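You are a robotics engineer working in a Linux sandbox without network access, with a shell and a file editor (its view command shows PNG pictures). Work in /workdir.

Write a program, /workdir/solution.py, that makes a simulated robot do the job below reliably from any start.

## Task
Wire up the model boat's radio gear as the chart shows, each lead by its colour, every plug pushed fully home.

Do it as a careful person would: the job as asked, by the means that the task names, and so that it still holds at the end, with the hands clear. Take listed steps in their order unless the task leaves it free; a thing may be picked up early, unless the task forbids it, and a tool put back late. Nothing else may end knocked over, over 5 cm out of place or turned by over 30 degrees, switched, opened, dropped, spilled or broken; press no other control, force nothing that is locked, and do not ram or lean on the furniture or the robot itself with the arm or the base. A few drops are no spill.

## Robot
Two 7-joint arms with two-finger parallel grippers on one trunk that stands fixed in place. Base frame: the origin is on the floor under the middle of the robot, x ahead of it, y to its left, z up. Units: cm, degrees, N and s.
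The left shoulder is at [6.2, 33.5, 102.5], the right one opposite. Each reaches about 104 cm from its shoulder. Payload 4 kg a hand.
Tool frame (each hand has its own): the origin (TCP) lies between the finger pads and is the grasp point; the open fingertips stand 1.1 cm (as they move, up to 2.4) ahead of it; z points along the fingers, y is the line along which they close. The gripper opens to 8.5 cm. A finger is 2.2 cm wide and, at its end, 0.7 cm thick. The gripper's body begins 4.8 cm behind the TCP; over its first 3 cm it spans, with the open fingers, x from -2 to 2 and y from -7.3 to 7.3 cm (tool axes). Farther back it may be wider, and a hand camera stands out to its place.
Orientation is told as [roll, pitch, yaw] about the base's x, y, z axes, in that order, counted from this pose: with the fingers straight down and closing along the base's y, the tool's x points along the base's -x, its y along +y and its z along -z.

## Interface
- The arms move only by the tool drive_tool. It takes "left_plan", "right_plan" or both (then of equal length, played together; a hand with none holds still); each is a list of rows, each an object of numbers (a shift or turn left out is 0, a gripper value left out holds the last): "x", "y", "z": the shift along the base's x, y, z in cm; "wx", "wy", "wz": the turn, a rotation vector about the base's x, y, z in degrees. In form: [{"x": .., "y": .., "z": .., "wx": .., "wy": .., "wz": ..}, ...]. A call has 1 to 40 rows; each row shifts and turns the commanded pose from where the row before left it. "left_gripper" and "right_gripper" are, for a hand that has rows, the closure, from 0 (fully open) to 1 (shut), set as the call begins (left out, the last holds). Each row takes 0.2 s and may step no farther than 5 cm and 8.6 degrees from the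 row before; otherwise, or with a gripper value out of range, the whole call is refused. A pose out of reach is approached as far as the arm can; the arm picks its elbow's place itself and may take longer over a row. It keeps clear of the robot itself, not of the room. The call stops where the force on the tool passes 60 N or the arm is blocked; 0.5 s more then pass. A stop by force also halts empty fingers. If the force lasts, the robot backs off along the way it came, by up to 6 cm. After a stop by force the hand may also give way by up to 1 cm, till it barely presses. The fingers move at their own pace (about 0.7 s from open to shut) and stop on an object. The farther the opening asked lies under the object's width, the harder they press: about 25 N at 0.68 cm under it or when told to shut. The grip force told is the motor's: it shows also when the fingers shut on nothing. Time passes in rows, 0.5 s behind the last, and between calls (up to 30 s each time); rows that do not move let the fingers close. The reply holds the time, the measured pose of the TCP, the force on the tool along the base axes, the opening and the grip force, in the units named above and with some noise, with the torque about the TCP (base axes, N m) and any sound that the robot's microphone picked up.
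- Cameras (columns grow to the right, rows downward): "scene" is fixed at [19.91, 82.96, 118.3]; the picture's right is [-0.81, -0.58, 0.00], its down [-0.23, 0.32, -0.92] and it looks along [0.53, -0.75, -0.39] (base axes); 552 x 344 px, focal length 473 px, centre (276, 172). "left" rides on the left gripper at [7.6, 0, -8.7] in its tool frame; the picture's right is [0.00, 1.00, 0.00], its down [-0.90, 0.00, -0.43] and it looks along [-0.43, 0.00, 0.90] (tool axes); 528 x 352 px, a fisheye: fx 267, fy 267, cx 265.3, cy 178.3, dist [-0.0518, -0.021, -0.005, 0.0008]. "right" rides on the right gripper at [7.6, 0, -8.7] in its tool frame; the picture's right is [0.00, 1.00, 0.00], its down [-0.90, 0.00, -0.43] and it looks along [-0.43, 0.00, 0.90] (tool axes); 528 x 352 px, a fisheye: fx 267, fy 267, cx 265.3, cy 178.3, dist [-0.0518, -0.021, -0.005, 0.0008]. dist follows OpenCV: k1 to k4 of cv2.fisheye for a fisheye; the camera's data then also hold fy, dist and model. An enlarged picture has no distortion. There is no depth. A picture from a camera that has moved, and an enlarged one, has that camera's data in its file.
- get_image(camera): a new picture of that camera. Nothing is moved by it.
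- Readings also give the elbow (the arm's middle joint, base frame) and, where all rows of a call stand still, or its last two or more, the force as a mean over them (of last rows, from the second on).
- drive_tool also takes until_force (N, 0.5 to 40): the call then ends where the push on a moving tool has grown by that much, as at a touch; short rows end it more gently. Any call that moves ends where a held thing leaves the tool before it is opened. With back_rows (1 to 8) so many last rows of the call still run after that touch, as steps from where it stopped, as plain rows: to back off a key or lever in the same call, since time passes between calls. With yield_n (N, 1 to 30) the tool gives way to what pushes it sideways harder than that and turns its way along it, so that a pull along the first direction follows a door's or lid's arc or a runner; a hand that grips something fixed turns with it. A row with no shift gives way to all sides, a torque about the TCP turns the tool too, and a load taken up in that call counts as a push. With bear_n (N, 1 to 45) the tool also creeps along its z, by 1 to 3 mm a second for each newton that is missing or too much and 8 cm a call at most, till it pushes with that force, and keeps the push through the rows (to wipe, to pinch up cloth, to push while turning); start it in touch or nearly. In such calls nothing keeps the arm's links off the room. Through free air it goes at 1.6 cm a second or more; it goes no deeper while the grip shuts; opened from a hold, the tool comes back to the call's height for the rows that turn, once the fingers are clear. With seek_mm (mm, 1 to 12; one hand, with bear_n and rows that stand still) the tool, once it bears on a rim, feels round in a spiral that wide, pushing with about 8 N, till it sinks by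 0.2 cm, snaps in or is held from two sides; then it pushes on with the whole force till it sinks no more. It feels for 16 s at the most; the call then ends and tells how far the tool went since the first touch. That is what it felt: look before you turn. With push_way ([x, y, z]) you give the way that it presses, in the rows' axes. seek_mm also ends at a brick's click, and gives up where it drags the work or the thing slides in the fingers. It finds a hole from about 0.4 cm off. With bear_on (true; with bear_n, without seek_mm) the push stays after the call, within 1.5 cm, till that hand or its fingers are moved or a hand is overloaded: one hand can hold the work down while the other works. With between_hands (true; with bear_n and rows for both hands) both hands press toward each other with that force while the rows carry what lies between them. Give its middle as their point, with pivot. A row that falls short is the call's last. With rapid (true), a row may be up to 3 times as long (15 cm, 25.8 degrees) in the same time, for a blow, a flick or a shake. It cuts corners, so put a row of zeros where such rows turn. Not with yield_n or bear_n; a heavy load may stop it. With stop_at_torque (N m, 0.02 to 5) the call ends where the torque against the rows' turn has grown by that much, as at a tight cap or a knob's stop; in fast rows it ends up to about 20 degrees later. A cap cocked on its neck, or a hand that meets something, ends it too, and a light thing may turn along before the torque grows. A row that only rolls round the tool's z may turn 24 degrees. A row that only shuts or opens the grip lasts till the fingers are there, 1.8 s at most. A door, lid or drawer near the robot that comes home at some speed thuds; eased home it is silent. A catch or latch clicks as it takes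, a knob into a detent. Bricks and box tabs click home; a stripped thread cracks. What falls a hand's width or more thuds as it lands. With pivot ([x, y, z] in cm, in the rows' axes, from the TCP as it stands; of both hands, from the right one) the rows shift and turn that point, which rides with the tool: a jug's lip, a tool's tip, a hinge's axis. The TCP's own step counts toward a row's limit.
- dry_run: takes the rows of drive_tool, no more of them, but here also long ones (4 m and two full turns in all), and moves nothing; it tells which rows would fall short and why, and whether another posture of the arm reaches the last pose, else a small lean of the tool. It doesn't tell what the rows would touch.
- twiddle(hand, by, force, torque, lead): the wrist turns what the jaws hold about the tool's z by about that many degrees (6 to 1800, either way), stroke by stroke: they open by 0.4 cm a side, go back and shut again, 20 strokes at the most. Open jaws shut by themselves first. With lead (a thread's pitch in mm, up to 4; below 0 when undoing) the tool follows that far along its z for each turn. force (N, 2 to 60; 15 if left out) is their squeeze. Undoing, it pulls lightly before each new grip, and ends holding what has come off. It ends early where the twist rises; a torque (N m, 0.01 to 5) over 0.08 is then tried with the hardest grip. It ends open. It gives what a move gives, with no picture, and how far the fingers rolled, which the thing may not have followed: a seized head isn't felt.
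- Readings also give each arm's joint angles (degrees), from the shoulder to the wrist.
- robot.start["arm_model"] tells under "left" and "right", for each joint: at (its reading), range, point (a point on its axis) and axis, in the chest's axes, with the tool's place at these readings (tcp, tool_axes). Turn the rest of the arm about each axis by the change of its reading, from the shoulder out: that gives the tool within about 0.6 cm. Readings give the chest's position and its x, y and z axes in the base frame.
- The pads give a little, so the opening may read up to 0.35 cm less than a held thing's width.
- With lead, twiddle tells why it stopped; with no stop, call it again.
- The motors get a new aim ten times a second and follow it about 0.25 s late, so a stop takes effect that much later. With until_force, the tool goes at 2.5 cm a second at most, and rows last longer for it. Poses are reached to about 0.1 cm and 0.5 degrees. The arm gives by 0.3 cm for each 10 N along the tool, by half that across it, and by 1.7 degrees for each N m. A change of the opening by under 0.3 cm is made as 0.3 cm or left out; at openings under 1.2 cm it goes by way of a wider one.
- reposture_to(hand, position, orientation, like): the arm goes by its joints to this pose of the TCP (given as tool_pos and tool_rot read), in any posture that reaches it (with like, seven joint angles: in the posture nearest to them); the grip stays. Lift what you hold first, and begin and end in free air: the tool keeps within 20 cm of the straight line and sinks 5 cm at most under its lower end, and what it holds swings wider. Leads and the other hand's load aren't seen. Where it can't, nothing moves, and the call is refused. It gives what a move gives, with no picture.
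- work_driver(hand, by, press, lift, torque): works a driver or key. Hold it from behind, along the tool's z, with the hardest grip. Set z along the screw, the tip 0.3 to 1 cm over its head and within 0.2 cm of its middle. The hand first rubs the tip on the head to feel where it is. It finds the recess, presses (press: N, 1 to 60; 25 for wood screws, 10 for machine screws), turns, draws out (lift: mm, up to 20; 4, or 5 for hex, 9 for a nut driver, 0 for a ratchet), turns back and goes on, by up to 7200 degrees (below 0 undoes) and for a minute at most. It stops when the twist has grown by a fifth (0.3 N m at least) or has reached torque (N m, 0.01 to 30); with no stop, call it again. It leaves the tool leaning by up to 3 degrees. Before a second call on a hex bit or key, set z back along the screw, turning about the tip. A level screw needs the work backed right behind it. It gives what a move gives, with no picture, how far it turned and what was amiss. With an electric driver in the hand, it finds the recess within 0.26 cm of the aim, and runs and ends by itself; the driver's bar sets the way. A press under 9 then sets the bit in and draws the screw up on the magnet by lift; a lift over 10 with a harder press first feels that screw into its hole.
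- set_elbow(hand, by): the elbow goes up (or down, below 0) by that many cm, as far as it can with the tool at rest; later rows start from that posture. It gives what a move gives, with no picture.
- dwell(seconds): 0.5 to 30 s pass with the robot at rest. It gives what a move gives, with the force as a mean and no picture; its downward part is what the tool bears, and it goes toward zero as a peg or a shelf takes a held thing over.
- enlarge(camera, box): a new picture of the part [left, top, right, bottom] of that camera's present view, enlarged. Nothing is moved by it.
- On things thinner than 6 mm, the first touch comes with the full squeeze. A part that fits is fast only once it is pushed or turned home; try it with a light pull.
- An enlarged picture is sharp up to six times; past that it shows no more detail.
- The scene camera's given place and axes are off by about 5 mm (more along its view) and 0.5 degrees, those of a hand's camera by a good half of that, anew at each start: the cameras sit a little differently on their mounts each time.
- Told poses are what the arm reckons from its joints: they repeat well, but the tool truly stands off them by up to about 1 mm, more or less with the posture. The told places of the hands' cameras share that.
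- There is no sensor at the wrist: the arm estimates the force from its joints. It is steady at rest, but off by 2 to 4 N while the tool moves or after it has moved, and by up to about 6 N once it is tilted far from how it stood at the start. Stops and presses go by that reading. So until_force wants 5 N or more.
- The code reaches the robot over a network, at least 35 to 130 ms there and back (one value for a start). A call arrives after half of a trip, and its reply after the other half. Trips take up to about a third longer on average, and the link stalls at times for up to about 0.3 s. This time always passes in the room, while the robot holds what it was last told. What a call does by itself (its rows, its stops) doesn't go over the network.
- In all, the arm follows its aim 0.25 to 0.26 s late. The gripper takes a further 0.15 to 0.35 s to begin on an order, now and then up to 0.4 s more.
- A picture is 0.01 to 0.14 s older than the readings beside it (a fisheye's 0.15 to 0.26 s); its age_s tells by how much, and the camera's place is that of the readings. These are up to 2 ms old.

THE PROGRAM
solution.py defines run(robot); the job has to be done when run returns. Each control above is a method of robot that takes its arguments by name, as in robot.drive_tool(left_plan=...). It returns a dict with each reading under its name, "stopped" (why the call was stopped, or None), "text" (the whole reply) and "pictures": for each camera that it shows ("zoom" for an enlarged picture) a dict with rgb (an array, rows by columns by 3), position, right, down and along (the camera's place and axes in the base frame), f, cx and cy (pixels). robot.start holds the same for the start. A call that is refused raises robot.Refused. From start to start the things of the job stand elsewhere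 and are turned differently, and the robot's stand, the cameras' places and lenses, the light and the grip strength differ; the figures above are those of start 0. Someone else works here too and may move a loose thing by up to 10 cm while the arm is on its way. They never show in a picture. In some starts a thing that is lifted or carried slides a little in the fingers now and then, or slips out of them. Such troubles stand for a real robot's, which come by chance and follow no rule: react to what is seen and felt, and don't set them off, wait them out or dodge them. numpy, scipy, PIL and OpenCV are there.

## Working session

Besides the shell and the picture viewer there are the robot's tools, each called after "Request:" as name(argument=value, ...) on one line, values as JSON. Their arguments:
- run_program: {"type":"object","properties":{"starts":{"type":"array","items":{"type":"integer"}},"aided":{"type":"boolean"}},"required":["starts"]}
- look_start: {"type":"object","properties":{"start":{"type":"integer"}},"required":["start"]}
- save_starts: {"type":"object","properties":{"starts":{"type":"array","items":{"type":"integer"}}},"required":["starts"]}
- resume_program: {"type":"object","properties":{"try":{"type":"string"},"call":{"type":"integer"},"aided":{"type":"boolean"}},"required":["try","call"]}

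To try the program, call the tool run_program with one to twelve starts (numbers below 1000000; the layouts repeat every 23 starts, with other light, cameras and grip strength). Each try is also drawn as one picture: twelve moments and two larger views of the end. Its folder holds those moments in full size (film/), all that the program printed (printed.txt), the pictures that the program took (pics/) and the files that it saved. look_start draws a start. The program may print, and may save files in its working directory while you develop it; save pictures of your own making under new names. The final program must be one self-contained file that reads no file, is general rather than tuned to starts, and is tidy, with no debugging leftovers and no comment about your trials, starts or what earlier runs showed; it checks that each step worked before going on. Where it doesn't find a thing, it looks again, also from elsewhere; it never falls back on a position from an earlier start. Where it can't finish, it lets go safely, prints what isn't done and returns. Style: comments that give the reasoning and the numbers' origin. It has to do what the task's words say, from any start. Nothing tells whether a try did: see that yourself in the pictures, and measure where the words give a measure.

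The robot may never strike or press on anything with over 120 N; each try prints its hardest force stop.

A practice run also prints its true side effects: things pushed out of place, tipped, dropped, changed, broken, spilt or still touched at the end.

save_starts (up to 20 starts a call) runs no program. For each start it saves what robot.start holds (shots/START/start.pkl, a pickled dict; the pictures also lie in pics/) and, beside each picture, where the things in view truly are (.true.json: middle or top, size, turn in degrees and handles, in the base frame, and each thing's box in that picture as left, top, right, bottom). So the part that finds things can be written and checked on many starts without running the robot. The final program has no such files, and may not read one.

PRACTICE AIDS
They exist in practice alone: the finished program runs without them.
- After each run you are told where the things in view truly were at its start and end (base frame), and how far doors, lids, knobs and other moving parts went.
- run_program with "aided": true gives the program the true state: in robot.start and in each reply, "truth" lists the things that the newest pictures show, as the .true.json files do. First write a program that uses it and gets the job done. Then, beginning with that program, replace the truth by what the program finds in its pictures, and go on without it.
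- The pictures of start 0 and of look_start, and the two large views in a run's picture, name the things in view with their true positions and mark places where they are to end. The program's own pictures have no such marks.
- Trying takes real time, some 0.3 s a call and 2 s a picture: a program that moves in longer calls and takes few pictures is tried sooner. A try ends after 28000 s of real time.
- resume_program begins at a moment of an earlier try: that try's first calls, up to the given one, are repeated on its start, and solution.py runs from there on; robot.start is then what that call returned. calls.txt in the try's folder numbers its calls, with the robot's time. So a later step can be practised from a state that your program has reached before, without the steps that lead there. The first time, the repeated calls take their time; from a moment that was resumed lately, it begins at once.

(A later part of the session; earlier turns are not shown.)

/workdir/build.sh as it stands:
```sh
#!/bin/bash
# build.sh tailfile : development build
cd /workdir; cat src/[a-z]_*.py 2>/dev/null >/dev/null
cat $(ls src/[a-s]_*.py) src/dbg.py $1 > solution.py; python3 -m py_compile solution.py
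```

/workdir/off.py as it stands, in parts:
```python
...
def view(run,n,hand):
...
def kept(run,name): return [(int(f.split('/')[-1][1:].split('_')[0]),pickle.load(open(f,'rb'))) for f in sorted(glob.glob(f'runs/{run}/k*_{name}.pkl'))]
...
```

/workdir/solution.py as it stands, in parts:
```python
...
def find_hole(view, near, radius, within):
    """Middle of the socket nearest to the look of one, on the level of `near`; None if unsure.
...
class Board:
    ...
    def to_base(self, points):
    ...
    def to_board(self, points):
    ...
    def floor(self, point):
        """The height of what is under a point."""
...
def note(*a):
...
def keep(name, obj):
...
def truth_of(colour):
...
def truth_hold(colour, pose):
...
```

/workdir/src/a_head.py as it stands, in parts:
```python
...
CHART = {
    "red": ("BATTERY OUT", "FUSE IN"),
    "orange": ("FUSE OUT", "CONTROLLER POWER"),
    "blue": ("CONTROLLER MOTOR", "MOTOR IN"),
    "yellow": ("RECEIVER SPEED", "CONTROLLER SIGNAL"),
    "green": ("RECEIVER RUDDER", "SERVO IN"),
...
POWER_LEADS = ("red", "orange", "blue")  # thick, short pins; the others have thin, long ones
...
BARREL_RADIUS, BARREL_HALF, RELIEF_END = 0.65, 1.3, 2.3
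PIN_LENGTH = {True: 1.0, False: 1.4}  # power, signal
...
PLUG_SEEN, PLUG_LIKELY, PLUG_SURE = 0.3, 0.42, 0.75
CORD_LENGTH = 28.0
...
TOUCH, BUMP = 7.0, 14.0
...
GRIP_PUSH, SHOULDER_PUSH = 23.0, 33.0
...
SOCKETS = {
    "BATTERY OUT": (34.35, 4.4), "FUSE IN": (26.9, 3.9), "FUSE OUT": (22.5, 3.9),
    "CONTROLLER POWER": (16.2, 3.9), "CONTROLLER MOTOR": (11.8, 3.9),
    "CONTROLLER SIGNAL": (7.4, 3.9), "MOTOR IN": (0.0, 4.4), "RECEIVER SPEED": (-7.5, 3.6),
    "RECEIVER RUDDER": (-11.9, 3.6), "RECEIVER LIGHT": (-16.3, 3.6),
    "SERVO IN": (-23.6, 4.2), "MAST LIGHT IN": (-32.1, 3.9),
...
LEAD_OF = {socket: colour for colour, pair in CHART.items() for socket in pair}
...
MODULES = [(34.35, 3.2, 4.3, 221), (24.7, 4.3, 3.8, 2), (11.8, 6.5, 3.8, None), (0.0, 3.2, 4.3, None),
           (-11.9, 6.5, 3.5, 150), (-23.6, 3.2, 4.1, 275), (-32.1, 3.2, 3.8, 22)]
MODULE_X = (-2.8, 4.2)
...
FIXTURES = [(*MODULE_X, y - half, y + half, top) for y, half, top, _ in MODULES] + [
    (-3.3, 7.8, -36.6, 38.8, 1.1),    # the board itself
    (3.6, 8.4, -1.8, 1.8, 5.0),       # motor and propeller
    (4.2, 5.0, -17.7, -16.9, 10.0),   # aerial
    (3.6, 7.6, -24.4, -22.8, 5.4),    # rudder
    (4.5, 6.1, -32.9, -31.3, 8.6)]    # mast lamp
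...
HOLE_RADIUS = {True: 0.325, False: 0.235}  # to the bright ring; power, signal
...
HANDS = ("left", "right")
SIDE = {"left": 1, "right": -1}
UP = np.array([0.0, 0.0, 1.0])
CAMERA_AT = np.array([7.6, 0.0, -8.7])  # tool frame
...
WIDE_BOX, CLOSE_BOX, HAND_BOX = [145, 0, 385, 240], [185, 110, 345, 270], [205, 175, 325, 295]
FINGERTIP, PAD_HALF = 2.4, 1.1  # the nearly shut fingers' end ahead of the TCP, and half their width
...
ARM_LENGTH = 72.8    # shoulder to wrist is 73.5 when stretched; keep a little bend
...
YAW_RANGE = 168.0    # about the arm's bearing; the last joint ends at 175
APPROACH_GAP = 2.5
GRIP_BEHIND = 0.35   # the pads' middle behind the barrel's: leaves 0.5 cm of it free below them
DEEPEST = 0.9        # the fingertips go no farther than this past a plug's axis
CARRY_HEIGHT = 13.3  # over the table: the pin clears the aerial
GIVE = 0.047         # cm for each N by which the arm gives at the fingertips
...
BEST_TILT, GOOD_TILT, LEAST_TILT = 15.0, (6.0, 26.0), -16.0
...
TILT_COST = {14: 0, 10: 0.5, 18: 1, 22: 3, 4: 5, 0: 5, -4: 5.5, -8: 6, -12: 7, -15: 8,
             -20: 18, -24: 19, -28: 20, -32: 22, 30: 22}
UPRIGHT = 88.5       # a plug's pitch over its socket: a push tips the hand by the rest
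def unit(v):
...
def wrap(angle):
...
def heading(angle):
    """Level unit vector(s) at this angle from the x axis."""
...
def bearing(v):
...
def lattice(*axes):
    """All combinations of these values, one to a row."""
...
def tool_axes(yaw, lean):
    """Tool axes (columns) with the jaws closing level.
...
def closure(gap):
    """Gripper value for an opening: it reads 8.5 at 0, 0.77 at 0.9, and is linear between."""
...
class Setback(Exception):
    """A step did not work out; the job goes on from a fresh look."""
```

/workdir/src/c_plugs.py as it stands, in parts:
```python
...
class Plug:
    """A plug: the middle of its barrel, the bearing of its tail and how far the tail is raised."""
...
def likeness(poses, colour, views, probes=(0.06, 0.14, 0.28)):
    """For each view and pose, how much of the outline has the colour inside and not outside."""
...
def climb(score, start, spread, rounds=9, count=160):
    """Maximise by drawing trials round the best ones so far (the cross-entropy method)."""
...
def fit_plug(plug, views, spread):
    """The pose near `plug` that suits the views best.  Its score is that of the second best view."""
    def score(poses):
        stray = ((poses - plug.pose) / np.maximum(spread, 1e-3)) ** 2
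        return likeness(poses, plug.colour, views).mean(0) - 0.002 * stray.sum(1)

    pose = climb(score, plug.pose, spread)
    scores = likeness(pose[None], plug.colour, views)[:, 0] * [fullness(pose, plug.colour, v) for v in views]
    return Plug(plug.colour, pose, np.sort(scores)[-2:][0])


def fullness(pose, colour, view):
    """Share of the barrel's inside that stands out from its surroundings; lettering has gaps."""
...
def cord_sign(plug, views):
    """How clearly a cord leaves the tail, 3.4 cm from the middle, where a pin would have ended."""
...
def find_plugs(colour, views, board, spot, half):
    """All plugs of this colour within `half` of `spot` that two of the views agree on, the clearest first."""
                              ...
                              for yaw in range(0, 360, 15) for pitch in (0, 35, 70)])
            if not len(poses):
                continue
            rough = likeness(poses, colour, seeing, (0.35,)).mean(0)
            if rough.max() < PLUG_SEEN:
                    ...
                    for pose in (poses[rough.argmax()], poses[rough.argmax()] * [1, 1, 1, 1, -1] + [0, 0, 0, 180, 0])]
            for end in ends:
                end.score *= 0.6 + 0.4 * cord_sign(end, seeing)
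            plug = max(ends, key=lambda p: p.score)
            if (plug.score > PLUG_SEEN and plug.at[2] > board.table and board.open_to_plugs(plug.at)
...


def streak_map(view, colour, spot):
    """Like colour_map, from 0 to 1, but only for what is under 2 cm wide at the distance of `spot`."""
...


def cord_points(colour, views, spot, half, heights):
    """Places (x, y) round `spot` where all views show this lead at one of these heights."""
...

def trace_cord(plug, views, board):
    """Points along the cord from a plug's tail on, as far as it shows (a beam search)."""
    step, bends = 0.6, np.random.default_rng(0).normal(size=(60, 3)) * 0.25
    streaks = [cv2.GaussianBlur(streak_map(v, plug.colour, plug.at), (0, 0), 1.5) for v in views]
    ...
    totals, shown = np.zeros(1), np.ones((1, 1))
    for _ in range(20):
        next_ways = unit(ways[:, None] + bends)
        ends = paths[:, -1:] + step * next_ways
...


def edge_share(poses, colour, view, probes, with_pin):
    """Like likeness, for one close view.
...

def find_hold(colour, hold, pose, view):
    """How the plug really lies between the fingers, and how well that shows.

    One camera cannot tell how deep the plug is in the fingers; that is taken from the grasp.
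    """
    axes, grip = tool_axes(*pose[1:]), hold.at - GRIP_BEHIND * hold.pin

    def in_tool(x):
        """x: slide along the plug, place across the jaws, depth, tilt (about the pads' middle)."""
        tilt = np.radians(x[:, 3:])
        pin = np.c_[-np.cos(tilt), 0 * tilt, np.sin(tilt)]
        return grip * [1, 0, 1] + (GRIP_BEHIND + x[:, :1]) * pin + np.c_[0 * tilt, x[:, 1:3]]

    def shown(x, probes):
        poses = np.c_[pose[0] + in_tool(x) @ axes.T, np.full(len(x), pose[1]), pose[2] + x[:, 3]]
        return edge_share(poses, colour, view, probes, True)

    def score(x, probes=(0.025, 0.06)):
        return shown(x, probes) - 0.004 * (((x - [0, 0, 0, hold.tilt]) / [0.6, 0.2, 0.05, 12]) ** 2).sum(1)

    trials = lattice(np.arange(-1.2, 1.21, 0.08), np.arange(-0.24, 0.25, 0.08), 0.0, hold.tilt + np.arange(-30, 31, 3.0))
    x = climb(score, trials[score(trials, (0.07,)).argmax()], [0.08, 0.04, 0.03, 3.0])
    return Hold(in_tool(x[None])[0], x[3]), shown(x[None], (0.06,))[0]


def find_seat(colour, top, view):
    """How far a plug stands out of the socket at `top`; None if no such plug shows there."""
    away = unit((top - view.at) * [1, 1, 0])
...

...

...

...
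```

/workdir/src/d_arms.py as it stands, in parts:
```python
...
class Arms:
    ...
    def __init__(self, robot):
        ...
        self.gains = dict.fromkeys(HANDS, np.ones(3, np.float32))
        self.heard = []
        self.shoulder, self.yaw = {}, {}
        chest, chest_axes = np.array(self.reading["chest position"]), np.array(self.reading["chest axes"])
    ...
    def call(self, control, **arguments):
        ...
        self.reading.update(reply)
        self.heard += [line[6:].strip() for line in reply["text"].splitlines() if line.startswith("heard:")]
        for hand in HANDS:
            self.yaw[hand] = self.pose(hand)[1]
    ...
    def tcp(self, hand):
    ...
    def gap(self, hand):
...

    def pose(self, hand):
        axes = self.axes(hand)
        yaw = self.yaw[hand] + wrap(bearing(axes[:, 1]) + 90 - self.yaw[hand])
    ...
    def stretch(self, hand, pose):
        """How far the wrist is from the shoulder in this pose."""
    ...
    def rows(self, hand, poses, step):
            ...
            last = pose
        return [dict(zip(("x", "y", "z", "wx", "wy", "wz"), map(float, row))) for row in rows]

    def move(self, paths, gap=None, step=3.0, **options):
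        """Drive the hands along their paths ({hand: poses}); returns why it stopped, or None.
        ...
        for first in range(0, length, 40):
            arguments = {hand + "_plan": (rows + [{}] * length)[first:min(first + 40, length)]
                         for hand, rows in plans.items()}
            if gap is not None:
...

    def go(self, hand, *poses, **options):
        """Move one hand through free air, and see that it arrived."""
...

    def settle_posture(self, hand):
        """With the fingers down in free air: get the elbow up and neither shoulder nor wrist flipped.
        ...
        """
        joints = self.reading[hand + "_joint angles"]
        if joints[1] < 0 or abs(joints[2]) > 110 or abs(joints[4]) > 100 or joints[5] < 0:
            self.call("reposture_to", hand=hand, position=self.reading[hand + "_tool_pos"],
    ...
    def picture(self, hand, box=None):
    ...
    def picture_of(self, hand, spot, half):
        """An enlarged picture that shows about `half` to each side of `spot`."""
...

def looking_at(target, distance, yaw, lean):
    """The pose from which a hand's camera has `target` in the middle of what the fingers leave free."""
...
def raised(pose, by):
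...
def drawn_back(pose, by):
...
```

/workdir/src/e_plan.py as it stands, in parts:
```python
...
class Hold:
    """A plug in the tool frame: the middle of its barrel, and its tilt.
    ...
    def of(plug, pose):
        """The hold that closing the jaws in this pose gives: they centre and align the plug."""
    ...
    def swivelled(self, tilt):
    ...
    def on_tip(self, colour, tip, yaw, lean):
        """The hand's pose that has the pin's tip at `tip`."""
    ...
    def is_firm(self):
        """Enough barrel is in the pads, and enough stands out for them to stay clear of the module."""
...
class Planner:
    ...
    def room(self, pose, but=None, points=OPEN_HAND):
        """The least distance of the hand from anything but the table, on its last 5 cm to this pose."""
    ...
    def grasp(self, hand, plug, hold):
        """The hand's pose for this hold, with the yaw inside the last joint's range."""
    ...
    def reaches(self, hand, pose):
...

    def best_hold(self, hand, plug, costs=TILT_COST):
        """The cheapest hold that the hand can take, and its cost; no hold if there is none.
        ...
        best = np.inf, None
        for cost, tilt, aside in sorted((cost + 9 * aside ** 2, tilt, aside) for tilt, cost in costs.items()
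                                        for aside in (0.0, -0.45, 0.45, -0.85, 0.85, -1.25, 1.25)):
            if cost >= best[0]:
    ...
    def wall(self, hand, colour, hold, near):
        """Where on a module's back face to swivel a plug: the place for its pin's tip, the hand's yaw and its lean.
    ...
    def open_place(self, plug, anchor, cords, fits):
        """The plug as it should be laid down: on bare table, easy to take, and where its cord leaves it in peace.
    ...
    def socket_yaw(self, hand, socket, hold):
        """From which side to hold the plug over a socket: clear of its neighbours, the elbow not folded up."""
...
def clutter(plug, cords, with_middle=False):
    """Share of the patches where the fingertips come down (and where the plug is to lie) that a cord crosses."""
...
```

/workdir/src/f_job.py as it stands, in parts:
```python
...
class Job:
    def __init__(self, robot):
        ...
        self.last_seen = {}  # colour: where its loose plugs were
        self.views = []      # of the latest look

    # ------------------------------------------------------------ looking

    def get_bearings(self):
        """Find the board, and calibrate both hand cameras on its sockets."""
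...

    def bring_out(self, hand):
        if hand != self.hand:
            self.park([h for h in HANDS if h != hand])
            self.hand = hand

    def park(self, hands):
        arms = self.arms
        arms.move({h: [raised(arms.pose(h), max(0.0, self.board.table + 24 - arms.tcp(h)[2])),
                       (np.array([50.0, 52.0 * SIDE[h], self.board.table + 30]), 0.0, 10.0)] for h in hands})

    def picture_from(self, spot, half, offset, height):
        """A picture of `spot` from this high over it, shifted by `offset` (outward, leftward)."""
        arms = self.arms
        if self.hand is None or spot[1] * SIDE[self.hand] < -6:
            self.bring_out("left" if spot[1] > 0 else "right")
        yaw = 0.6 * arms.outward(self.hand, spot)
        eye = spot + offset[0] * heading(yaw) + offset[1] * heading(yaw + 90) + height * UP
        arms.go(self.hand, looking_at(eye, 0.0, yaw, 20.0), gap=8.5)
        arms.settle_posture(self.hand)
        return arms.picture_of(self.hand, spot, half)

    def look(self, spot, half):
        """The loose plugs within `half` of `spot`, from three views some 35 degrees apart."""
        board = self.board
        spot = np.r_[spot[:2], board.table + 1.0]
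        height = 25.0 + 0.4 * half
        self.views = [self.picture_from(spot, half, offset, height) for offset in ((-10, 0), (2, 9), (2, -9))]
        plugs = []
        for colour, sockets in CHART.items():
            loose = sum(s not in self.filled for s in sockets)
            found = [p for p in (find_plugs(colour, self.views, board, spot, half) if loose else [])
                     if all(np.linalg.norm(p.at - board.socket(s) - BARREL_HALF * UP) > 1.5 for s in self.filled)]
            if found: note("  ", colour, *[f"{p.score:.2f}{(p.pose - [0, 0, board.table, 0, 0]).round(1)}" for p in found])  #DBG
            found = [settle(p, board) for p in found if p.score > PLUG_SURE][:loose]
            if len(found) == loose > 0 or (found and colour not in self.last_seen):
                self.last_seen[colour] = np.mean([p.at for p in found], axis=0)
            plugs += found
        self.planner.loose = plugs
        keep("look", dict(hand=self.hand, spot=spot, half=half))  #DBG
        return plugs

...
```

```bash
cd /workdir && python3 - <<'E'
p='src/d_arms.py'; s=open(p).read()
s=s.replace('''        self.heard = []
''','''        self.heard = set()
''')
s=s.replace('''        self.heard += [line[6:].strip() for line in reply["text"].splitlines() if line.startswith("heard:")]
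''','''        self.heard |= {sound for line in reply["text"].splitlines() if line.startswith("heard:") for sound in ("snap", "pop") if sound in line}
''')
s=s.replace('''    def pose(self, hand):
        axes''','''    def force(self, hand):
        return np.array(self.reading[hand + "_force"], float)

    def joints(self, hand):
        return self.reading[hand + "_joint angles"]

    def pose(self, hand):
        axes''')
s=s.replace('''        return [dict(zip(("x", "y", "z", "wx", "wy", "wz"), map(float, row))) for row in rows]
''','''        return rows
''')
s=s.replace('''            arguments = {hand + "_plan": (rows + [{}] * length)[first:min(first + 40, length)]
''','''            arguments = {hand + "_plan": plan((rows + [()] * length)[first:min(first + 40, length)])
''')
i,j=s.index('    def go(self'),s.index('    def settle_posture')
s=s[:i]+'''    def is_at(self, hand, pose):
        tips = [at + FINGERTIP * tool_axes(yaw, lean)[:, 2] for at, yaw, lean in (self.pose(hand), pose)]
        return np.linalg.norm(tips[0] - tips[1]) < 1.0

    def go(self, hand, *poses, **options):
        """Move one hand through free air, and see that it arrived."""
        stopped = self.move({hand: poses}, **options)
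        if stopped or not self.is_at(hand, poses[-1]):
            raise Setback(f"the {hand} hand did not get there ({stopped or 'out of reach'})")

    def step(self, hand, rows, **options):
        """Plain rows.  They go on from the pose last commanded, which under a load is not the one measured."""
        return self.call("drive_tool", **{hand + "_plan": plan(rows)}, **options)["stopped"]

    def grip(self, hand, gap):
        self.step(hand, [()], **{hand + "_gripper": closure(gap)})

'''+s[j:]
s=s.replace('''        joints = self.reading[hand + "_joint angles"]
        if joints[1]''','''        joints = self.joints(hand)
        if joints[1]''')
s=s.replace('''def looking_at(''','''def plan(rows):
    return [dict(zip(("x", "y", "z", "wx", "wy", "wz"), map(float, row))) for row in rows]


def looking_at(''')
open(p,'w').write(s)

p='src/c_plugs.py'; s=open(p).read()
s=s.replace('''def trace_cord(plug, views, board):
    """Points along the cord from a plug's tail on, as far as it shows (a beam search)."""''','''def trace_cord(plug, views, board, length):
    """Points along the cord from a plug's tail on, as far as it shows within this length (a beam search)."""''')
s=s.replace('''    step, bends = 0.6, np.random''','''    step, bends = TRACE_STEP, np.random''')
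s=s.replace('''    for _ in range(20):
        next_ways''','''    for _ in range(int(length / step)):
        next_ways''')
s=s.replace('''def streak_map(''','''TRACE_STEP = 0.6


def streak_map(''')
i,j=s.index('def find_hold'),s.index('def find_seat')
s=s[:i]+'''def find_hold(colour, hold, pose, view):
    """How the plug really lies between the fingers, and how well that shows.

    One camera cannot tell how deep the plug is in the fingers; that is taken from the grasp.
    """
    axes = tool_axes(*pose[1:])

    def in_tool(x):
        """x: slide along the plug, place across the jaws, depth, tilt (about the pads' middle)."""
        tilt = np.radians(x[:, 3:])
        pin = np.c_[-np.cos(tilt), 0 * tilt, np.sin(tilt)]
        return hold.pivot * [1, 0, 1] + (hold.ahead + x[:, :1]) * pin + np.c_[0 * tilt, x[:, 1:3]]

    def shown(x, probes):
        poses = np.c_[pose[0] + in_tool(x) @ axes.T, np.full(len(x), pose[1]), pose[2] + x[:, 3]]
        return edge_share(poses, colour, view, probes, True)

    def score(x, probes=(0.025, 0.06)):
        return shown(x, probes) - 0.004 * (((x - [0, 0, 0, hold.tilt]) / [0.6, 0.2, 0.05, 12]) ** 2).sum(1)

    trials = lattice(np.arange(-1.2, 1.21, 0.08), np.arange(-0.24, 0.25, 0.08), 0.0, hold.tilt + np.arange(-30, 31, 3.0))
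    x = climb(score, trials[score(trials, (0.07,)).argmax()], [0.08, 0.04, 0.03, 3.0])
    at = in_tool(x[None])[0]
    return Hold(at - (at - CAMERA_AT) * x[2] / (at - CAMERA_AT)[2], x[3]), shown(x[None], (0.06,))[0]


'''+s[j:]
s=s.replace('''    pose = climb(score, plug.pose, spread)
    scores = likeness(pose[None], plug.colour, views)[:, 0] * [fullness(pose, plug.colour, v) for v in views]
    return Plug(plug.colour, pose, np.sort(scores)[-2:][0])
''','''    pose = climb(score, plug.pose, spread)
    return Plug(plug.colour, pose, likeness(pose[None], plug.colour, views).mean())
''')
s=s.replace('''"""The pose near `plug` that suits the views best.  Its score is that of the second best view."""''','''"""The pose near `plug` that suits the views best."""''')
s=s.replace('''            for end in ends:
                end.score *= 0.6 + 0.4 * cord_sign(end, seeing)
''','''            for end in ends:  # a plug is as sure as its second best view
                scores = likeness(end.pose[None], colour, seeing)[:, 0] * [fullness(end.pose, colour, v) for v in seeing]
                end.score = np.sort(scores)[-2] * (0.6 + 0.4 * cord_sign(end, seeing)) * (end.pitch > -45)
''')
open(p,'w').write(s)

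p='src/f_job.py'; s=open(p).read()
head=s[:s.index('    def bring_out')]
head=head.replace("        self.views = []      # of the latest look\n","        self.views = []      # of the latest look\n")
body='''    def bring_out(self, hand):
        if hand != self.hand:
            self.park([h for h in HANDS if h != hand])
            self.hand = hand

    def park(self, hands):
        arms = self.arms
        arms.move({h: [raised(arms.pose(h), max(0.0, self.board.table + 24 - arms.tcp(h)[2])),
                       (np.array([50.0, 52.0 * SIDE[h], self.board.table + 30]), 0.0, 10.0)] for h in hands})

    def hand_for(self, spot):
        """Bring out a hand that can look at `spot`."""
        if self.hand is None or spot[1] * SIDE[self.hand] < -6:
            self.bring_out("left" if spot[1] > 0 else "right")
        return self.hand

    def picture_from(self, spot, half, offset, height):
        """A picture of `spot` from this high over it, shifted by `offset` (outward, leftward)."""
        arms, hand = self.arms, self.hand_for(spot)
        yaw = 0.6 * arms.outward(hand, spot)
        eye = spot + offset[0] * heading(yaw) + offset[1] * heading(yaw + 90) + height * UP
        arms.move({hand: [looking_at(eye, 0.0, yaw, 20.0)]}, gap=8.5)
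        arms.settle_posture(hand)
        return arms.picture_of(hand, spot, half)

    def look(self, spot, half):
        """The loose plugs within `half` of `spot`, from three views some 35 degrees apart."""
        board = self.board
        spot = np.r_[spot[:2], board.table + 1.0]
        self.views = [self.picture_from(spot, half, offset, 26.0 + 0.4 * half) for offset in ((-10, 0), (2, 9), (2, -9))]
        plugs = []
        for colour, sockets in CHART.items():
            loose = sum(s not in self.filled for s in sockets)
            found = [p for p in (find_plugs(colour, self.views, board, spot, half) if loose else [])
                     if all(np.linalg.norm(p.at - board.socket(s) - BARREL_HALF * UP) > 1.5 for s in self.filled)]
            if found: note("  ", colour, *[f"{p.score:.2f}{(p.pose - [0, 0, board.table, 0, 0]).round(1)}" for p in found[:3]])  #DBG
            found = [settle(p, board) for p in found if p.score > PLUG_SURE
                     or (p.score > PLUG_LIKELY and len(trace_cord(p, self.views, board, 6.0)) > 7)][:loose]
            if len(found) == loose > 0 or (found and colour not in self.last_seen):
                self.last_seen[colour] = np.mean([p.at for p in found], axis=0)
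            plugs += found
        self.planner.loose = plugs
        keep("look", dict(hand=self.hand, spot=spot, half=half))  #DBG
        return plugs

    def cords(self, spot, half, heights, but=None):
        """Where cords run in the latest views, as a tree of places (x, y)."""
        return cKDTree(np.concatenate([cord_points(c, self.views, spot, half, heights) for c in CHART if c != but]))

    def study(self, colour, spot):
        """The loose plugs of a colour at `spot`, from views that have them near the middle."""
        for _ in range(2):
            plugs = [p for p in self.look(spot, 11.0) if p.colour == colour]
            central = [p for p in plugs if np.linalg.norm((p.at - spot)[:2]) < 7.0]
            if central or not plugs:
                return central
            spot = plugs[0].at
        return []

    def search(self, colour):
        """The loose plugs of a colour: looked for where they were, then wherever the cord's length allows."""
        board, anchor = self.board, self.anchor(colour)
        plugs = self.study(colour, self.last_seen[colour]) if colour in self.last_seen else []
        middle = np.mean([SOCKETS[s][0] for s in CHART[colour]]) if anchor is None else board.to_board(anchor)[1]
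        spots = [(14, 0), (13, 20), (13, -20), (0, 0), (0, 19), (0, -19)] + [(14, 42), (14, -42), (14, 64), (14, -64)] * (anchor is None)
        for x, y in spots:
            if not plugs and abs(middle + y) < 58:
                rough = [p.at for p in self.look(board.to_base([x, np.clip(middle + y, -46, 46), 0]), 19.0) if p.colour == colour]
                plugs = rough and self.study(colour, np.mean(rough, axis=0) if np.ptp(rough, axis=0).max() < 9 else rough[0])
        return plugs

    def anchor(self, colour):
        """The tail of this lead's plug that is already in, or None."""
        return next((self.board.socket(s) + (BARREL_HALF + RELIEF_END) * UP for s in CHART[colour] if s in self.filled), None)

    # ------------------------------------------------------------ one plug

    def connect(self, colour, tidiness):
        """Take one loose plug of this lead to one of its empty sockets, or else to a better place.

        `tidiness` is the share of cord under the fingertips up to which a plug is taken as it lies.
        """
        arms, planner, board = self.arms, self.planner, self.board
        plugs = self.search(colour)
        if not plugs:
            return self.fetch_unseen(colour)
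        options = []
        for plug in plugs:
            crossed = clutter(plug, self.cords(plug.at, 3.5, plug.at[2] + np.arange(-0.45, 2.1, 0.4)))
            for hand in HANDS:
                cost, hold = planner.best_hold(hand, plug)
                note("  option", hand, plug.pose, hold and (hold.tilt, hold.at), round(cost, 1), "clutter", round(crossed, 2))  #DBG
                for socket in CHART[colour]:
                    across = abs(board.socket(socket)[1] - arms.shoulder[hand][1])
                    if hold is not None and crossed <= tidiness and socket not in self.filled:
                        # The nearer socket first: the other plug is then dragged least.
                        options.append((cost + 60 * crossed + 0.1 * across + 30 * (across > WIDEST_REACH)
                                        + 0.4 * np.linalg.norm(plug.at - board.socket(socket)), hand, plug, hold, socket, across))
        if not options:
            return self.fetch(plugs[0], trace_cord(plugs[0], self.views, board, 12.0))
        _, hand, plug, hold, socket, across = min(options, key=lambda option: option[0])
        if across > WIDEST_REACH or not LEAST_TILT <= hold.tilt <= GOOD_TILT[1]:
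            return self.bring_nearer(hand, plug, hold)
        note("CONNECT", colour, socket, hand, plug.pose, hold.tilt, truth_of(colour))  #DBG
        self.bring_out(hand)
        held = self.pick_up(plug, hold)
        try:
            self.deliver(colour, held, socket)
        except Setback as setback:
            note("  trouble:", setback)  #DBG
            if self.holding():
                self.rise()
                self.lay_down(plug, hold)
            raise
        # The stiff cord has drawn the other plug toward the board.
        for other in plugs:
            if other is not plug:
                self.last_seen[colour] = board.to_base([12.0, board.to_board(other.at)[1], 0.0])

    def deliver(self, colour, hold, socket):
        """Bring the held plug upright and plug it in."""
        planner, board, hand = self.planner, self.board, self.hand
        anchor, y = self.anchor(colour), SOCKETS[socket][0]
        if anchor is not None:  # turn it toward the other end, where the cord has most slack
            y += 0.3 * (board.to_board(anchor)[1] - y)
        start = self.arms.pose(hand)
        turning = board.to_base([9.0, y, CARRY_HEIGHT])
        self.carry(colour, raised(start, 2.0), (np.r_[(0.8 * start[0] + 0.2 * turning)[:2], turning[2]], *start[1:]))
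        upright, misses = False, 0
        for _ in range(7):
            if not hold.is_firm() or not LEAST_TILT - 6 < hold.tilt < GOOD_TILT[1] or misses == 3:
                break
            if hold.tilt < GOOD_TILT[0]:
                tip, yaw, lean = planner.wall(hand, colour, hold, y)
                note("  wall", board.to_board(tip), round(yaw), lean)  #DBG
                high = hold.on_tip(colour, np.r_[(tip + 1.2 * heading(yaw))[:2], board.table + CARRY_HEIGHT - 2.5], yaw, lean)
                self.swing(colour, hold, turning, high, upright)
                hold = self.swivel(colour, hold, tip, yaw, lean)
                self.carry(colour, high)
            else:
                yaw = planner.socket_yaw(hand, socket, hold)
                self.swing(colour, hold, turning, hold.pose(board.to_base([3.0, SOCKETS[socket][0], CARRY_HEIGHT]), yaw, UPRIGHT), upright)
                hold = self.check_hold(colour, hold)
                if hold.is_firm() and GOOD_TILT[0] - 1 < hold.tilt < GOOD_TILT[1] + 3:
                    if self.plug_in(colour, hold, socket, yaw):
                        return
                    misses += 1
            upright = True
        raise Setback(f"the {colour} plug does not go into {socket}")

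    def holding(self):
        return abs(self.arms.gap(self.hand) - 2 * BARREL_RADIUS) < 0.2

    def carry(self, colour, *poses, step=2.0, **options):
        self.arms.go(self.hand, *poses, step=step, **options)
        if not self.holding():
            raise Setback(f"the {colour} plug slipped out")

    def lower(self, pose, beyond=0.3):
        """Go down to `pose` or a little beyond, till something is touched; returns how far above it that was."""
        arms, hand = self.arms, self.hand
        path = [raised(pose, 0.4)] * bool(arms.tcp(hand)[2] > pose[0][2] + 0.5) + [raised(pose, -beyond)]
        if arms.move({hand: path}, step=0.25, until_force=TOUCH):
            arms.step(hand, [0.05 * UP])
        return arms.tcp(hand)[2] - pose[0][2]

    def hover(self, pose, **options):
        """Come down from above to 3.5 cm short of a grasp."""
        arms, ahead = self.arms, drawn_back(pose, 3.5)
        high = max(2.0, self.board.table + CARRY_HEIGHT + 4 - ahead[0][2])
        arms.go(self.hand, raised(ahead, high + 3), raised(ahead, high - 5 * (high > 7)), **options)
        arms.go(self.hand, ahead, step=0.5, until_force=BUMP)

    def pick_up(self, plug, hold):
        """Grasp a plug that lies about and lift it; returns how it lies in the fingers."""
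        arms, planner, hand = self.arms, self.planner, self.hand
        beside = Hold(hold.at * [1, 0, 1] + [0, np.clip(hold.at[1], -0.45, 0.45), 0], hold.tilt)
        self.hover(planner.grasp(hand, plug, beside), gap=APPROACH_GAP)
        # One view does not tell the height, so that is kept.
        seen = fit_plug(plug, [arms.picture(hand, CLOSE_BOX)], [0.4, 0.4, 0.0, 6.0, 0.0])
        note("  close", round(seen.score, 2), seen.pose - plug.pose)  #DBG
        if seen.score < PLUG_SEEN:
            raise Setback(f"the {plug.colour} plug is not where it was")
        pose = planner.grasp(hand, seen, beside)
        arms.go(hand, drawn_back(pose, 1.8), step=0.5, until_force=BUMP)
        above = self.lower(pose)
        if abs(hold.at[1]) > 0.5 and above < 1.5:
            pose = planner.grasp(hand, seen, hold)
            arms.move({hand: [raised(pose, max(above, 0.0) + 0.05)]}, step=0.25, until_force=BUMP)
            above = self.lower(pose)
        note("  touch", round(above, 2))  #DBG
        if above > 0.4:
            raise Setback("something is in the fingers' way")
        arms.grip(hand, 0.0)
        if not self.holding():
            raise Setback("the fingers did not close on the barrel")
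        # Up to 1 mm is the error of the table's height; more is something under a fingertip.
        hold = Hold.of(Plug(plug.colour, seen.pose + [0, 0, np.clip(above, -0.1, 0.1), 0, 0]), arms.pose(hand))
        planner.loose = [p for p in planner.loose if np.linalg.norm(p.at - plug.at) > 1.0]
        self.carry(plug.colour, raised(arms.pose(hand), 3.0), step=0.5, until_force=BUMP)
        return self.check_hold(plug.colour, hold)

    def check_hold(self, colour, hold):
        pose = self.arms.pose(self.hand)
        seen, score = find_hold(colour, hold, pose, self.arms.picture(self.hand, HAND_BOX))
        note("  hold", round(score, 2), hold.at, round(hold.tilt, 1), "=>", seen.at, round(seen.tilt, 1), truth_hold(colour, pose))  #DBG
        keep("hold", dict(colour=colour, hand=self.hand, at=hold.at, tilt=hold.tilt, pose=pose))  #DBG
        return seen if score > 0.55 else hold

    def swing(self, colour, hold, turning, pose, leaning):
        """Swing the hand forward at `turning`, unless it is already leaning, and go on to `pose`.

        The wrist goes through its stretched position on the way.  It does so without flipping
        if the hand swings in the arm's own plane, with the elbow up.
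        """
        arms, hand = self.arms, self.hand
        outward = arms.outward(hand, turning)
        for _ in range(3):
            if not leaning:
                self.carry(colour, hold.pose(turning, outward, 8 + hold.tilt))
                arms.settle_posture(hand)
                arms.call("set_elbow", hand=hand, by=30)
            if arms.pose(hand)[2] < 55:
                arms.move({hand: [hold.pose(turning - 2 * heading(outward), outward, 60 + hold.tilt)]}, step=2.0)
            arms.move({hand: [pose]}, step=2.0)
            if not self.holding():
                raise Setback(f"the {colour} plug slipped out")
            if arms.is_at(hand, pose) and abs(arms.pose(hand)[2] - pose[2]) < 3 and abs(arms.joints(hand)[4]) < 110:
                return
            note("  flipped", arms.joints(hand))  #DBG
            leaning = False
        raise Setback(f"the {hand} wrist does not come round")

    def swivel(self, colour, hold, tip, yaw, lean):
        """Set the pin against a module's back and push on till the plug has turned in the pads to a good tilt."""
        arms, hand, board, ahead = self.arms, self.hand, self.board, heading(yaw)
        self.carry(colour, *[hold.on_tip(colour, tip + off * ahead, yaw, lean) for off in (1.2, 0.5)], step=0.5, until_force=BUMP)
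        aim, start, rest = hold.swivelled(BEST_TILT), arms.pose(hand), arms.force(hand)

        def still_to_go():
            return board.to_board(aim.tip(colour, arms.pose(hand)))[0] - MODULE_X[1] - 0.12  # less the tip's own radius

        # The hand rises as the plug stands up.  It takes about 18 N, by which the arm gives.
        slope = ((hold.tip(colour, start) - aim.tip(colour, start))[2] + 0.25) / (still_to_go() + 18 * GIVE)
        pushed = 0.0
        while still_to_go() > 0.06 and pushed < 5 and np.linalg.norm(arms.force(hand) - rest) < 34 and self.holding():
            push = np.clip(0.8 * still_to_go() + 0.08, 0.15, 0.7)
            arms.step(hand, [push / 3 * (slope * UP - ahead)] * 3)
            pushed += push
        note("  swivel", round(pushed, 2), round(still_to_go(), 2), arms.force(hand) - rest)  #DBG
        arms.step(hand, [0.6 * ahead + 0.1 * UP] * 4 + [()])
        return self.check_hold(colour, aim)

    def plug_in(self, colour, hold, socket, yaw):
        """Put the upright plug into the socket, push it home and let go.  False: missed, and still held."""
        arms, hand, power, lean = self.arms, self.hand, colour in POWER_LEADS, UPRIGHT - hold.tilt
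        top = self.board.socket(socket)
        self.carry(colour, hold.on_tip(colour, top + 4.5 * UP, yaw, lean))
        self.carry(colour, hold.on_tip(colour, top + 1.0 * UP, yaw, lean), step=0.5, until_force=BUMP)
        # Hole and plug are measured by the same camera, so its own error drops out.
        hole = find_hole(arms.picture(hand, HAND_BOX), top, HOLE_RADIUS[power], 0.45)
        note("  hole", None if hole is None else hole - top, "F", arms.force(hand))  #DBG
        hole = top if hole is None else hole
        arms.heard.discard("snap")
        self.lower(hold.on_tip(colour, hole, yaw, lean), PIN_LENGTH[power])
        off = hold.tip(colour, arms.pose(hand)) - hole
        note("  first", off, truth_hold(colour, arms.pose(hand)))  #DBG
        if -0.4 < off[2] < 0.25:  # on the rim
            arms.step(hand, [()] * 3, bear_n=10, seek_mm=4, push_way=[0, 0, -1])
            off = hold.tip(colour, arms.pose(hand)) - hole
            note("  seek", off, round(arms.pose(hand)[2] + hold.tilt, 1), arms.heard, truth_hold(colour, arms.pose(hand)))  #DBG
        # A hole found far from where it was seen means that the plug stands askew, and would jam.
        if "snap" not in arms.heard and (off[2] > -0.3 or np.linalg.norm(off[:2]) > 0.42):
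            arms.step(hand, [0.4 * UP] * 6)
            self.carry(colour, raised(arms.pose(hand), 4.0))
            return False
        # The tilt is known to 3 degrees or so, and a plug that is off by as much jams: try to both sides.
        for pitch in (UPRIGHT, UPRIGHT - 3.5, UPRIGHT + 3.5):
            if "snap" not in arms.heard:
                pose = arms.pose(hand)
                turn = np.r_[0, 0, 0, np.clip(pitch - hold.tilt - pose[2], -8, 8) / 3 * arms.axes(hand)[:, 1]]
                arms.step(hand, [turn] * 3 + [()] * 3, bear_n=GRIP_PUSH, push_way=[0, 0, -1],
                          pivot=[float(v) for v in hold.tip(colour, pose) - pose[0]])
                note("  push", arms.heard, hold.tip(colour, arms.pose(hand)) - hole, round(arms.pose(hand)[2] + hold.tilt, 1), truth_hold(colour, arms.pose(hand)))  #DBG
        self.let_go()
        try:
            home = "snap" in arms.heard or self.press_home(socket, yaw, hole + off * [0.5, 0.5, 0] - hold.at[1] * arms.axes(hand)[:, 1])
        finally:
            self.rise()
        if not home:
            self.last_seen[colour] = top
            raise Setback(f"the plug in {socket} is not home")
        self.filled.add(socket)
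        return True

    def let_go(self):
        """Open the fingers round an upright plug and draw them away from it."""
        arms, hand = self.arms, self.hand
        arms.step(hand, [0.5 * GIVE * max(0.0, arms.force(hand)[2] - 4) * UP] * 2)
        arms.grip(hand, APPROACH_GAP)
        arms.step(hand, [0.15 * UP - 0.6 * heading(arms.pose(hand)[1])] * 6 + [()] * 2)

    def press_home(self, socket, yaw, hole):
        """Push a plug that stands in its socket home by the barrel's shoulder, which needs no friction.

        The fingers close round the strain relief, and circle a little while they push, lest they hold it askew.
        """
        arms, hand = self.arms, self.hand
        circle = np.diff([0.2 * np.sin(np.radians(a / 3)) * heading(a) for a in np.arange(0.0, 541, 45)], axis=0)
        for _ in range(3):
            proud = find_seat(LEAD_OF[socket], self.board.socket(socket), arms.picture(hand, CLOSE_BOX))
            if proud is None or proud < 0.15:
                return proud is not None
            pose = Hold([-PAD_HALF - 0.3, 0, FINGERTIP - 0.35], 6.0).pose(hole + (proud + 2 * BARREL_HALF) * UP, yaw, 90.0)
            arms.go(hand, drawn_back(pose, 3.0), pose, gap=APPROACH_GAP, step=0.5, until_force=BUMP)
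            arms.grip(hand, 0.0)
            arms.heard.discard("snap")
            for rows in ([()] * 6, circle):
                if "snap" not in arms.heard and arms.gap(hand) > 0.4:
                    arms.step(hand, rows, bear_n=SHOULDER_PUSH, push_way=[0, 0, -1])
                    note("  shoulder", arms.heard, arms.tcp(hand) - pose[0], round(arms.pose(hand)[2], 1))  #DBG
            self.let_go()
            if "snap" in arms.heard:
                return True
        return False

    # ------------------------------------------------------------ plugs that lie badly

    def lay_down(self, laid, hold):
        """Carry the held plug to where it is to lie, lower it till it or a fingertip touches, and let go."""
        arms, pose = self.arms, self.planner.grasp(self.hand, laid, hold)
        self.hover(pose)
        self.lower(pose, 0.5)
        arms.grip(self.hand, APPROACH_GAP)
        self.last_seen[laid.colour] = laid.at
        self.rise()

    def free_place(self, plug, fits):
        """Look at the table behind the board, and choose a place there for this plug."""
        board, anchor = self.board, self.anchor(plug.colour)
        y = board.to_board(plug.at if anchor is None else (plug.at + anchor) / 2)[1]
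        middle = board.to_base([14.0, y, 0.0])
        self.look(middle, 19.0)
        cords = self.cords(middle, 19.0, board.table + np.arange(0.2, 4.0, 0.6), None if anchor is None else plug.colour)
        return self.planner.open_place(plug, anchor, cords, fits)

    def bring_nearer(self, hand, plug, hold):
        """Take a plug as best it can be taken, and lay it down where it can be taken well."""
        planner, arms = self.planner, self.arms

        def fits(laid):
            pose = planner.grasp(hand, laid, hold)
            return planner.reaches(hand, pose) and planner.room(pose, plug) > 0.4

        laid = self.free_place(plug, fits)
        note("NEARER", plug.colour, hand, plug.pose, hold.tilt, "to", laid.pose)  #DBG
        self.bring_out(hand)
        held = self.pick_up(plug, hold)
        self.carry(plug.colour, raised(arms.pose(hand), 8.0))
        self.lay_down(laid, held)

    def fetch_unseen(self, colour):
        """Find a plug that does not show by following its cord from the plugged-in end."""
        anchor = self.anchor(colour)
        if anchor is None:
            raise Setback(f"no {colour} plug is to be seen")
        self.look(anchor + 4 * self.board.axes[:, 0], 26.0)
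        path = trace_cord(Plug(colour, [*(anchor - RELIEF_END * UP), 0.0, 90.0]), self.views, self.board, CORD_LENGTH - 2)[::-1]
        note("UNSEEN", colour, len(path), path[0])  #DBG
        unseen = CORD_LENGTH - TRACE_STEP * len(path)
        if unseen > 11:
            raise Setback(f"the loose {colour} plug is not to be seen")
        way = unit(path[3] - path[0])
        self.fetch(Plug(colour, [*(path[0] - (unseen + RELIEF_END) * way), bearing(way), 0.0]), path[:int((14 - unseen) / TRACE_STEP)])

    def fetch(self, plug, path):
        """Bring a plug that the fingers cannot get at into the open by its cord, which runs along `path`."""
        arms, planner, board = self.arms, self.planner, self.board
        note("FETCH", plug.colour, plug.pose, len(path))  #DBG
        keep("trace", dict(path=path, plug=plug.pose, colour=plug.colour, hand=self.hand))  #DBG
        options = []
        for k in range(2, len(path) - 1):
            at = np.r_[path[k, :2], max(path[k, 2], board.floor(path[k] + 0.3 * UP) + 0.15)]
            others = self.cords(at, 3.0, at[2] + np.arange(-1.0, 3.0, 0.5), plug.colour)
            for hand in HANDS:
                for turn in (0, 180):
                    piece = Plug(plug.colour, [*at, bearing(path[k + 1] - path[k - 1]) + turn, 0.0])
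                    cost, hold = planner.best_hold(hand, piece, {0: 0, -10: 1, 10: 1, -20: 3, 20: 3}, (0.0, -0.7, 0.7))
                    if hold is not None and hold.at[2] < FINGERTIP - 0.08:
                        cost += 0.4 * k + 40 * clutter(piece, others, True) + 5 * hold.at[2] + 0.1 * abs(at[1] - arms.shoulder[hand][1])
                        options.append((cost + 0.03 * abs(wrap(piece.yaw - arms.outward(hand, at))) + 4 * self.chance.random(), hand, piece, hold, turn))
        if not options:
            raise Setback(f"the {plug.colour} plug cannot be reached")
        _, hand, piece, hold, turn = min(options, key=lambda option: option[0])
        span, start = np.linalg.norm(plug.at - piece.at), planner.grasp(hand, piece, hold)

        def end_for(laid):
            yaw = start[1] + wrap(laid.yaw + turn - start[1])
            return Hold(hold.at, 0.0).pose(laid.at - span * laid.pin + (0.5 + 0.2 * span) * UP, yaw, 0.0)

        def fits(laid):
            end = end_for(laid)
            return (abs(end[1] - arms.outward(hand, end[0])) < YAW_RANGE and arms.stretch(hand, end) < ARM_LENGTH + 3
                    and planner.room(end, plug) > 0.5)

        laid = self.free_place(plug, fits)
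        note("  pinch", hand, piece.pose, hold.tilt, hold.at, "to", laid.pose)  #DBG
        self.bring_out(hand)
        self.hover(start, gap=APPROACH_GAP)
        arms.picture(hand, CLOSE_BOX)  #DBG
        self.lower(start, 0.2)
        arms.grip(hand, 0.0)
        if not 0.1 < arms.gap(hand) < 0.7:
            raise Setback("the fingers did not close on the cord")
        # A plug that is on or before the board has to be lifted over the modules.
        behind = board.to_board(plug.at)[0] > FIXTURES[len(MODULES)][1]
        end, height = end_for(laid), max(start[0][2] + 2, board.table + (5.0 + 0.4 * span if behind else 11.0 + 0.6 * span))
        self.last_seen[plug.colour] = laid.at
        arms.go(hand, raised(start, height - start[0][2]), raised(end, height - end[0][2]), end, step=0.5, until_force=BUMP)
        arms.grip(hand, APPROACH_GAP)
        self.rise()

    def rise(self):
        """From anywhere low, up into free air with the fingers down."""
        arms, hand = self.arms, self.hand
        at, yaw, lean = arms.pose(hand)
        high = np.r_[at[:2], max(at[2], self.board.table + 22)]
        outward = arms.outward(hand, at)
        if lean < 56:
            arms.move({hand: [drawn_back((at, yaw, lean), 3.0), (high, yaw, lean), (high, yaw, min(lean, 12.0))]})
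        else:
            arms.move({hand: [(at + 3 * UP - heading(yaw), yaw, lean - 10), (at + 8 * UP + heading(outward), outward, 55.0),
                              (high + 4 * heading(outward), outward, 12.0)]}, step=2.0)
        if arms.tcp(hand)[2] > self.board.table + 18 and arms.pose(hand)[2] < 30:
            arms.settle_posture(hand)

    def recover(self):
        """After a setback: let go, and get clear."""
        if self.hand is not None and self.arms.tcp(self.hand)[2] < self.board.table + 21:
            self.arms.grip(self.hand, APPROACH_GAP)
            self.rise()


def settle(plug, board):
    """A plug that seems to lie on what is under it within the measuring error does so exactly."""
    tilt = np.radians(abs(plug.pitch) if abs(plug.pitch) > 5 else 0.0)
    length = BARREL_HALF + PIN_LENGTH[plug.colour in POWER_LEADS]
    rest = board.floor(plug.at + 0.5 * UP) + max(BARREL_RADIUS * np.cos(tilt) + BARREL_HALF * np.sin(tilt), length * np.sin(tilt))
    pose = [*plug.at[:2], rest if plug.at[2] < rest + 0.25 else plug.at[2], plug.yaw, plug.pitch if tilt else 0.0]
    return Plug(plug.colour, pose, plug.score)
'''
head=head.replace("        self.views = []      # of the latest look\n","        self.views = []      # of the latest look\n        self.chance = np.random.default_rng(0)  # so that a second attempt differs from the first\n")
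open(p,'w').write(head+body)

p='src/e_plan.py'; s=open(p).read()
s=s.replace('def best_hold(self, hand, plug, costs=TILT_COST):','def best_hold(self, hand, plug, costs=TILT_COST, asides=(0.0, -0.45, 0.45, -0.85, 0.85, -1.25, 1.25)):')
s=s.replace('''for tilt, cost in costs.items()
                                        for aside in (0.0, -0.45, 0.45, -0.85, 0.85, -1.25, 1.25)):''','''for tilt, cost in costs.items() for aside in asides):''')
open(p,'w').write(s)
p='src/a_head.py'; s=open(p).read()
s=s.replace("APPROACH_GAP = 2.5\n","WIDEST_REACH = 55.0  # across from its shoulder, at which a hand can still come square at a socket\nAPPROACH_GAP = 2.5\n")
open(p,'w').write(s)
E
cat > src/t_run.py <<'E'
def run(robot):
    job = Job(robot)
    job.get_bearings()
    for lap in range(2):
      for colour in ("orange", "red", "green", "yellow", "blue", "white"):
        setbacks = 0
        for attempt in range(6):
            if all(s in job.filled for s in CHART[colour]) or setbacks == 2:
                break
            try:
                job.connect(colour, 0.2 if attempt + 2 * lap < 3 else 1)
            except Setback as e:
                note("SETBACK", e)
                setbacks += 1
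                job.recover()
            if "pop" in job.arms.heard:
                note("POP"); job.arms.heard.discard("pop")
    job.park(HANDS)
    print(len(job.filled), round(job.arms.reading["clock"]), round(_time.time() - _T0))
E
./build.sh src/t_run.py && python3 -m pyflakes solution.py | head; python3 -c "import solution" ; rm -f log.txt
```

```text
python3.13: No module named pyflakes
```

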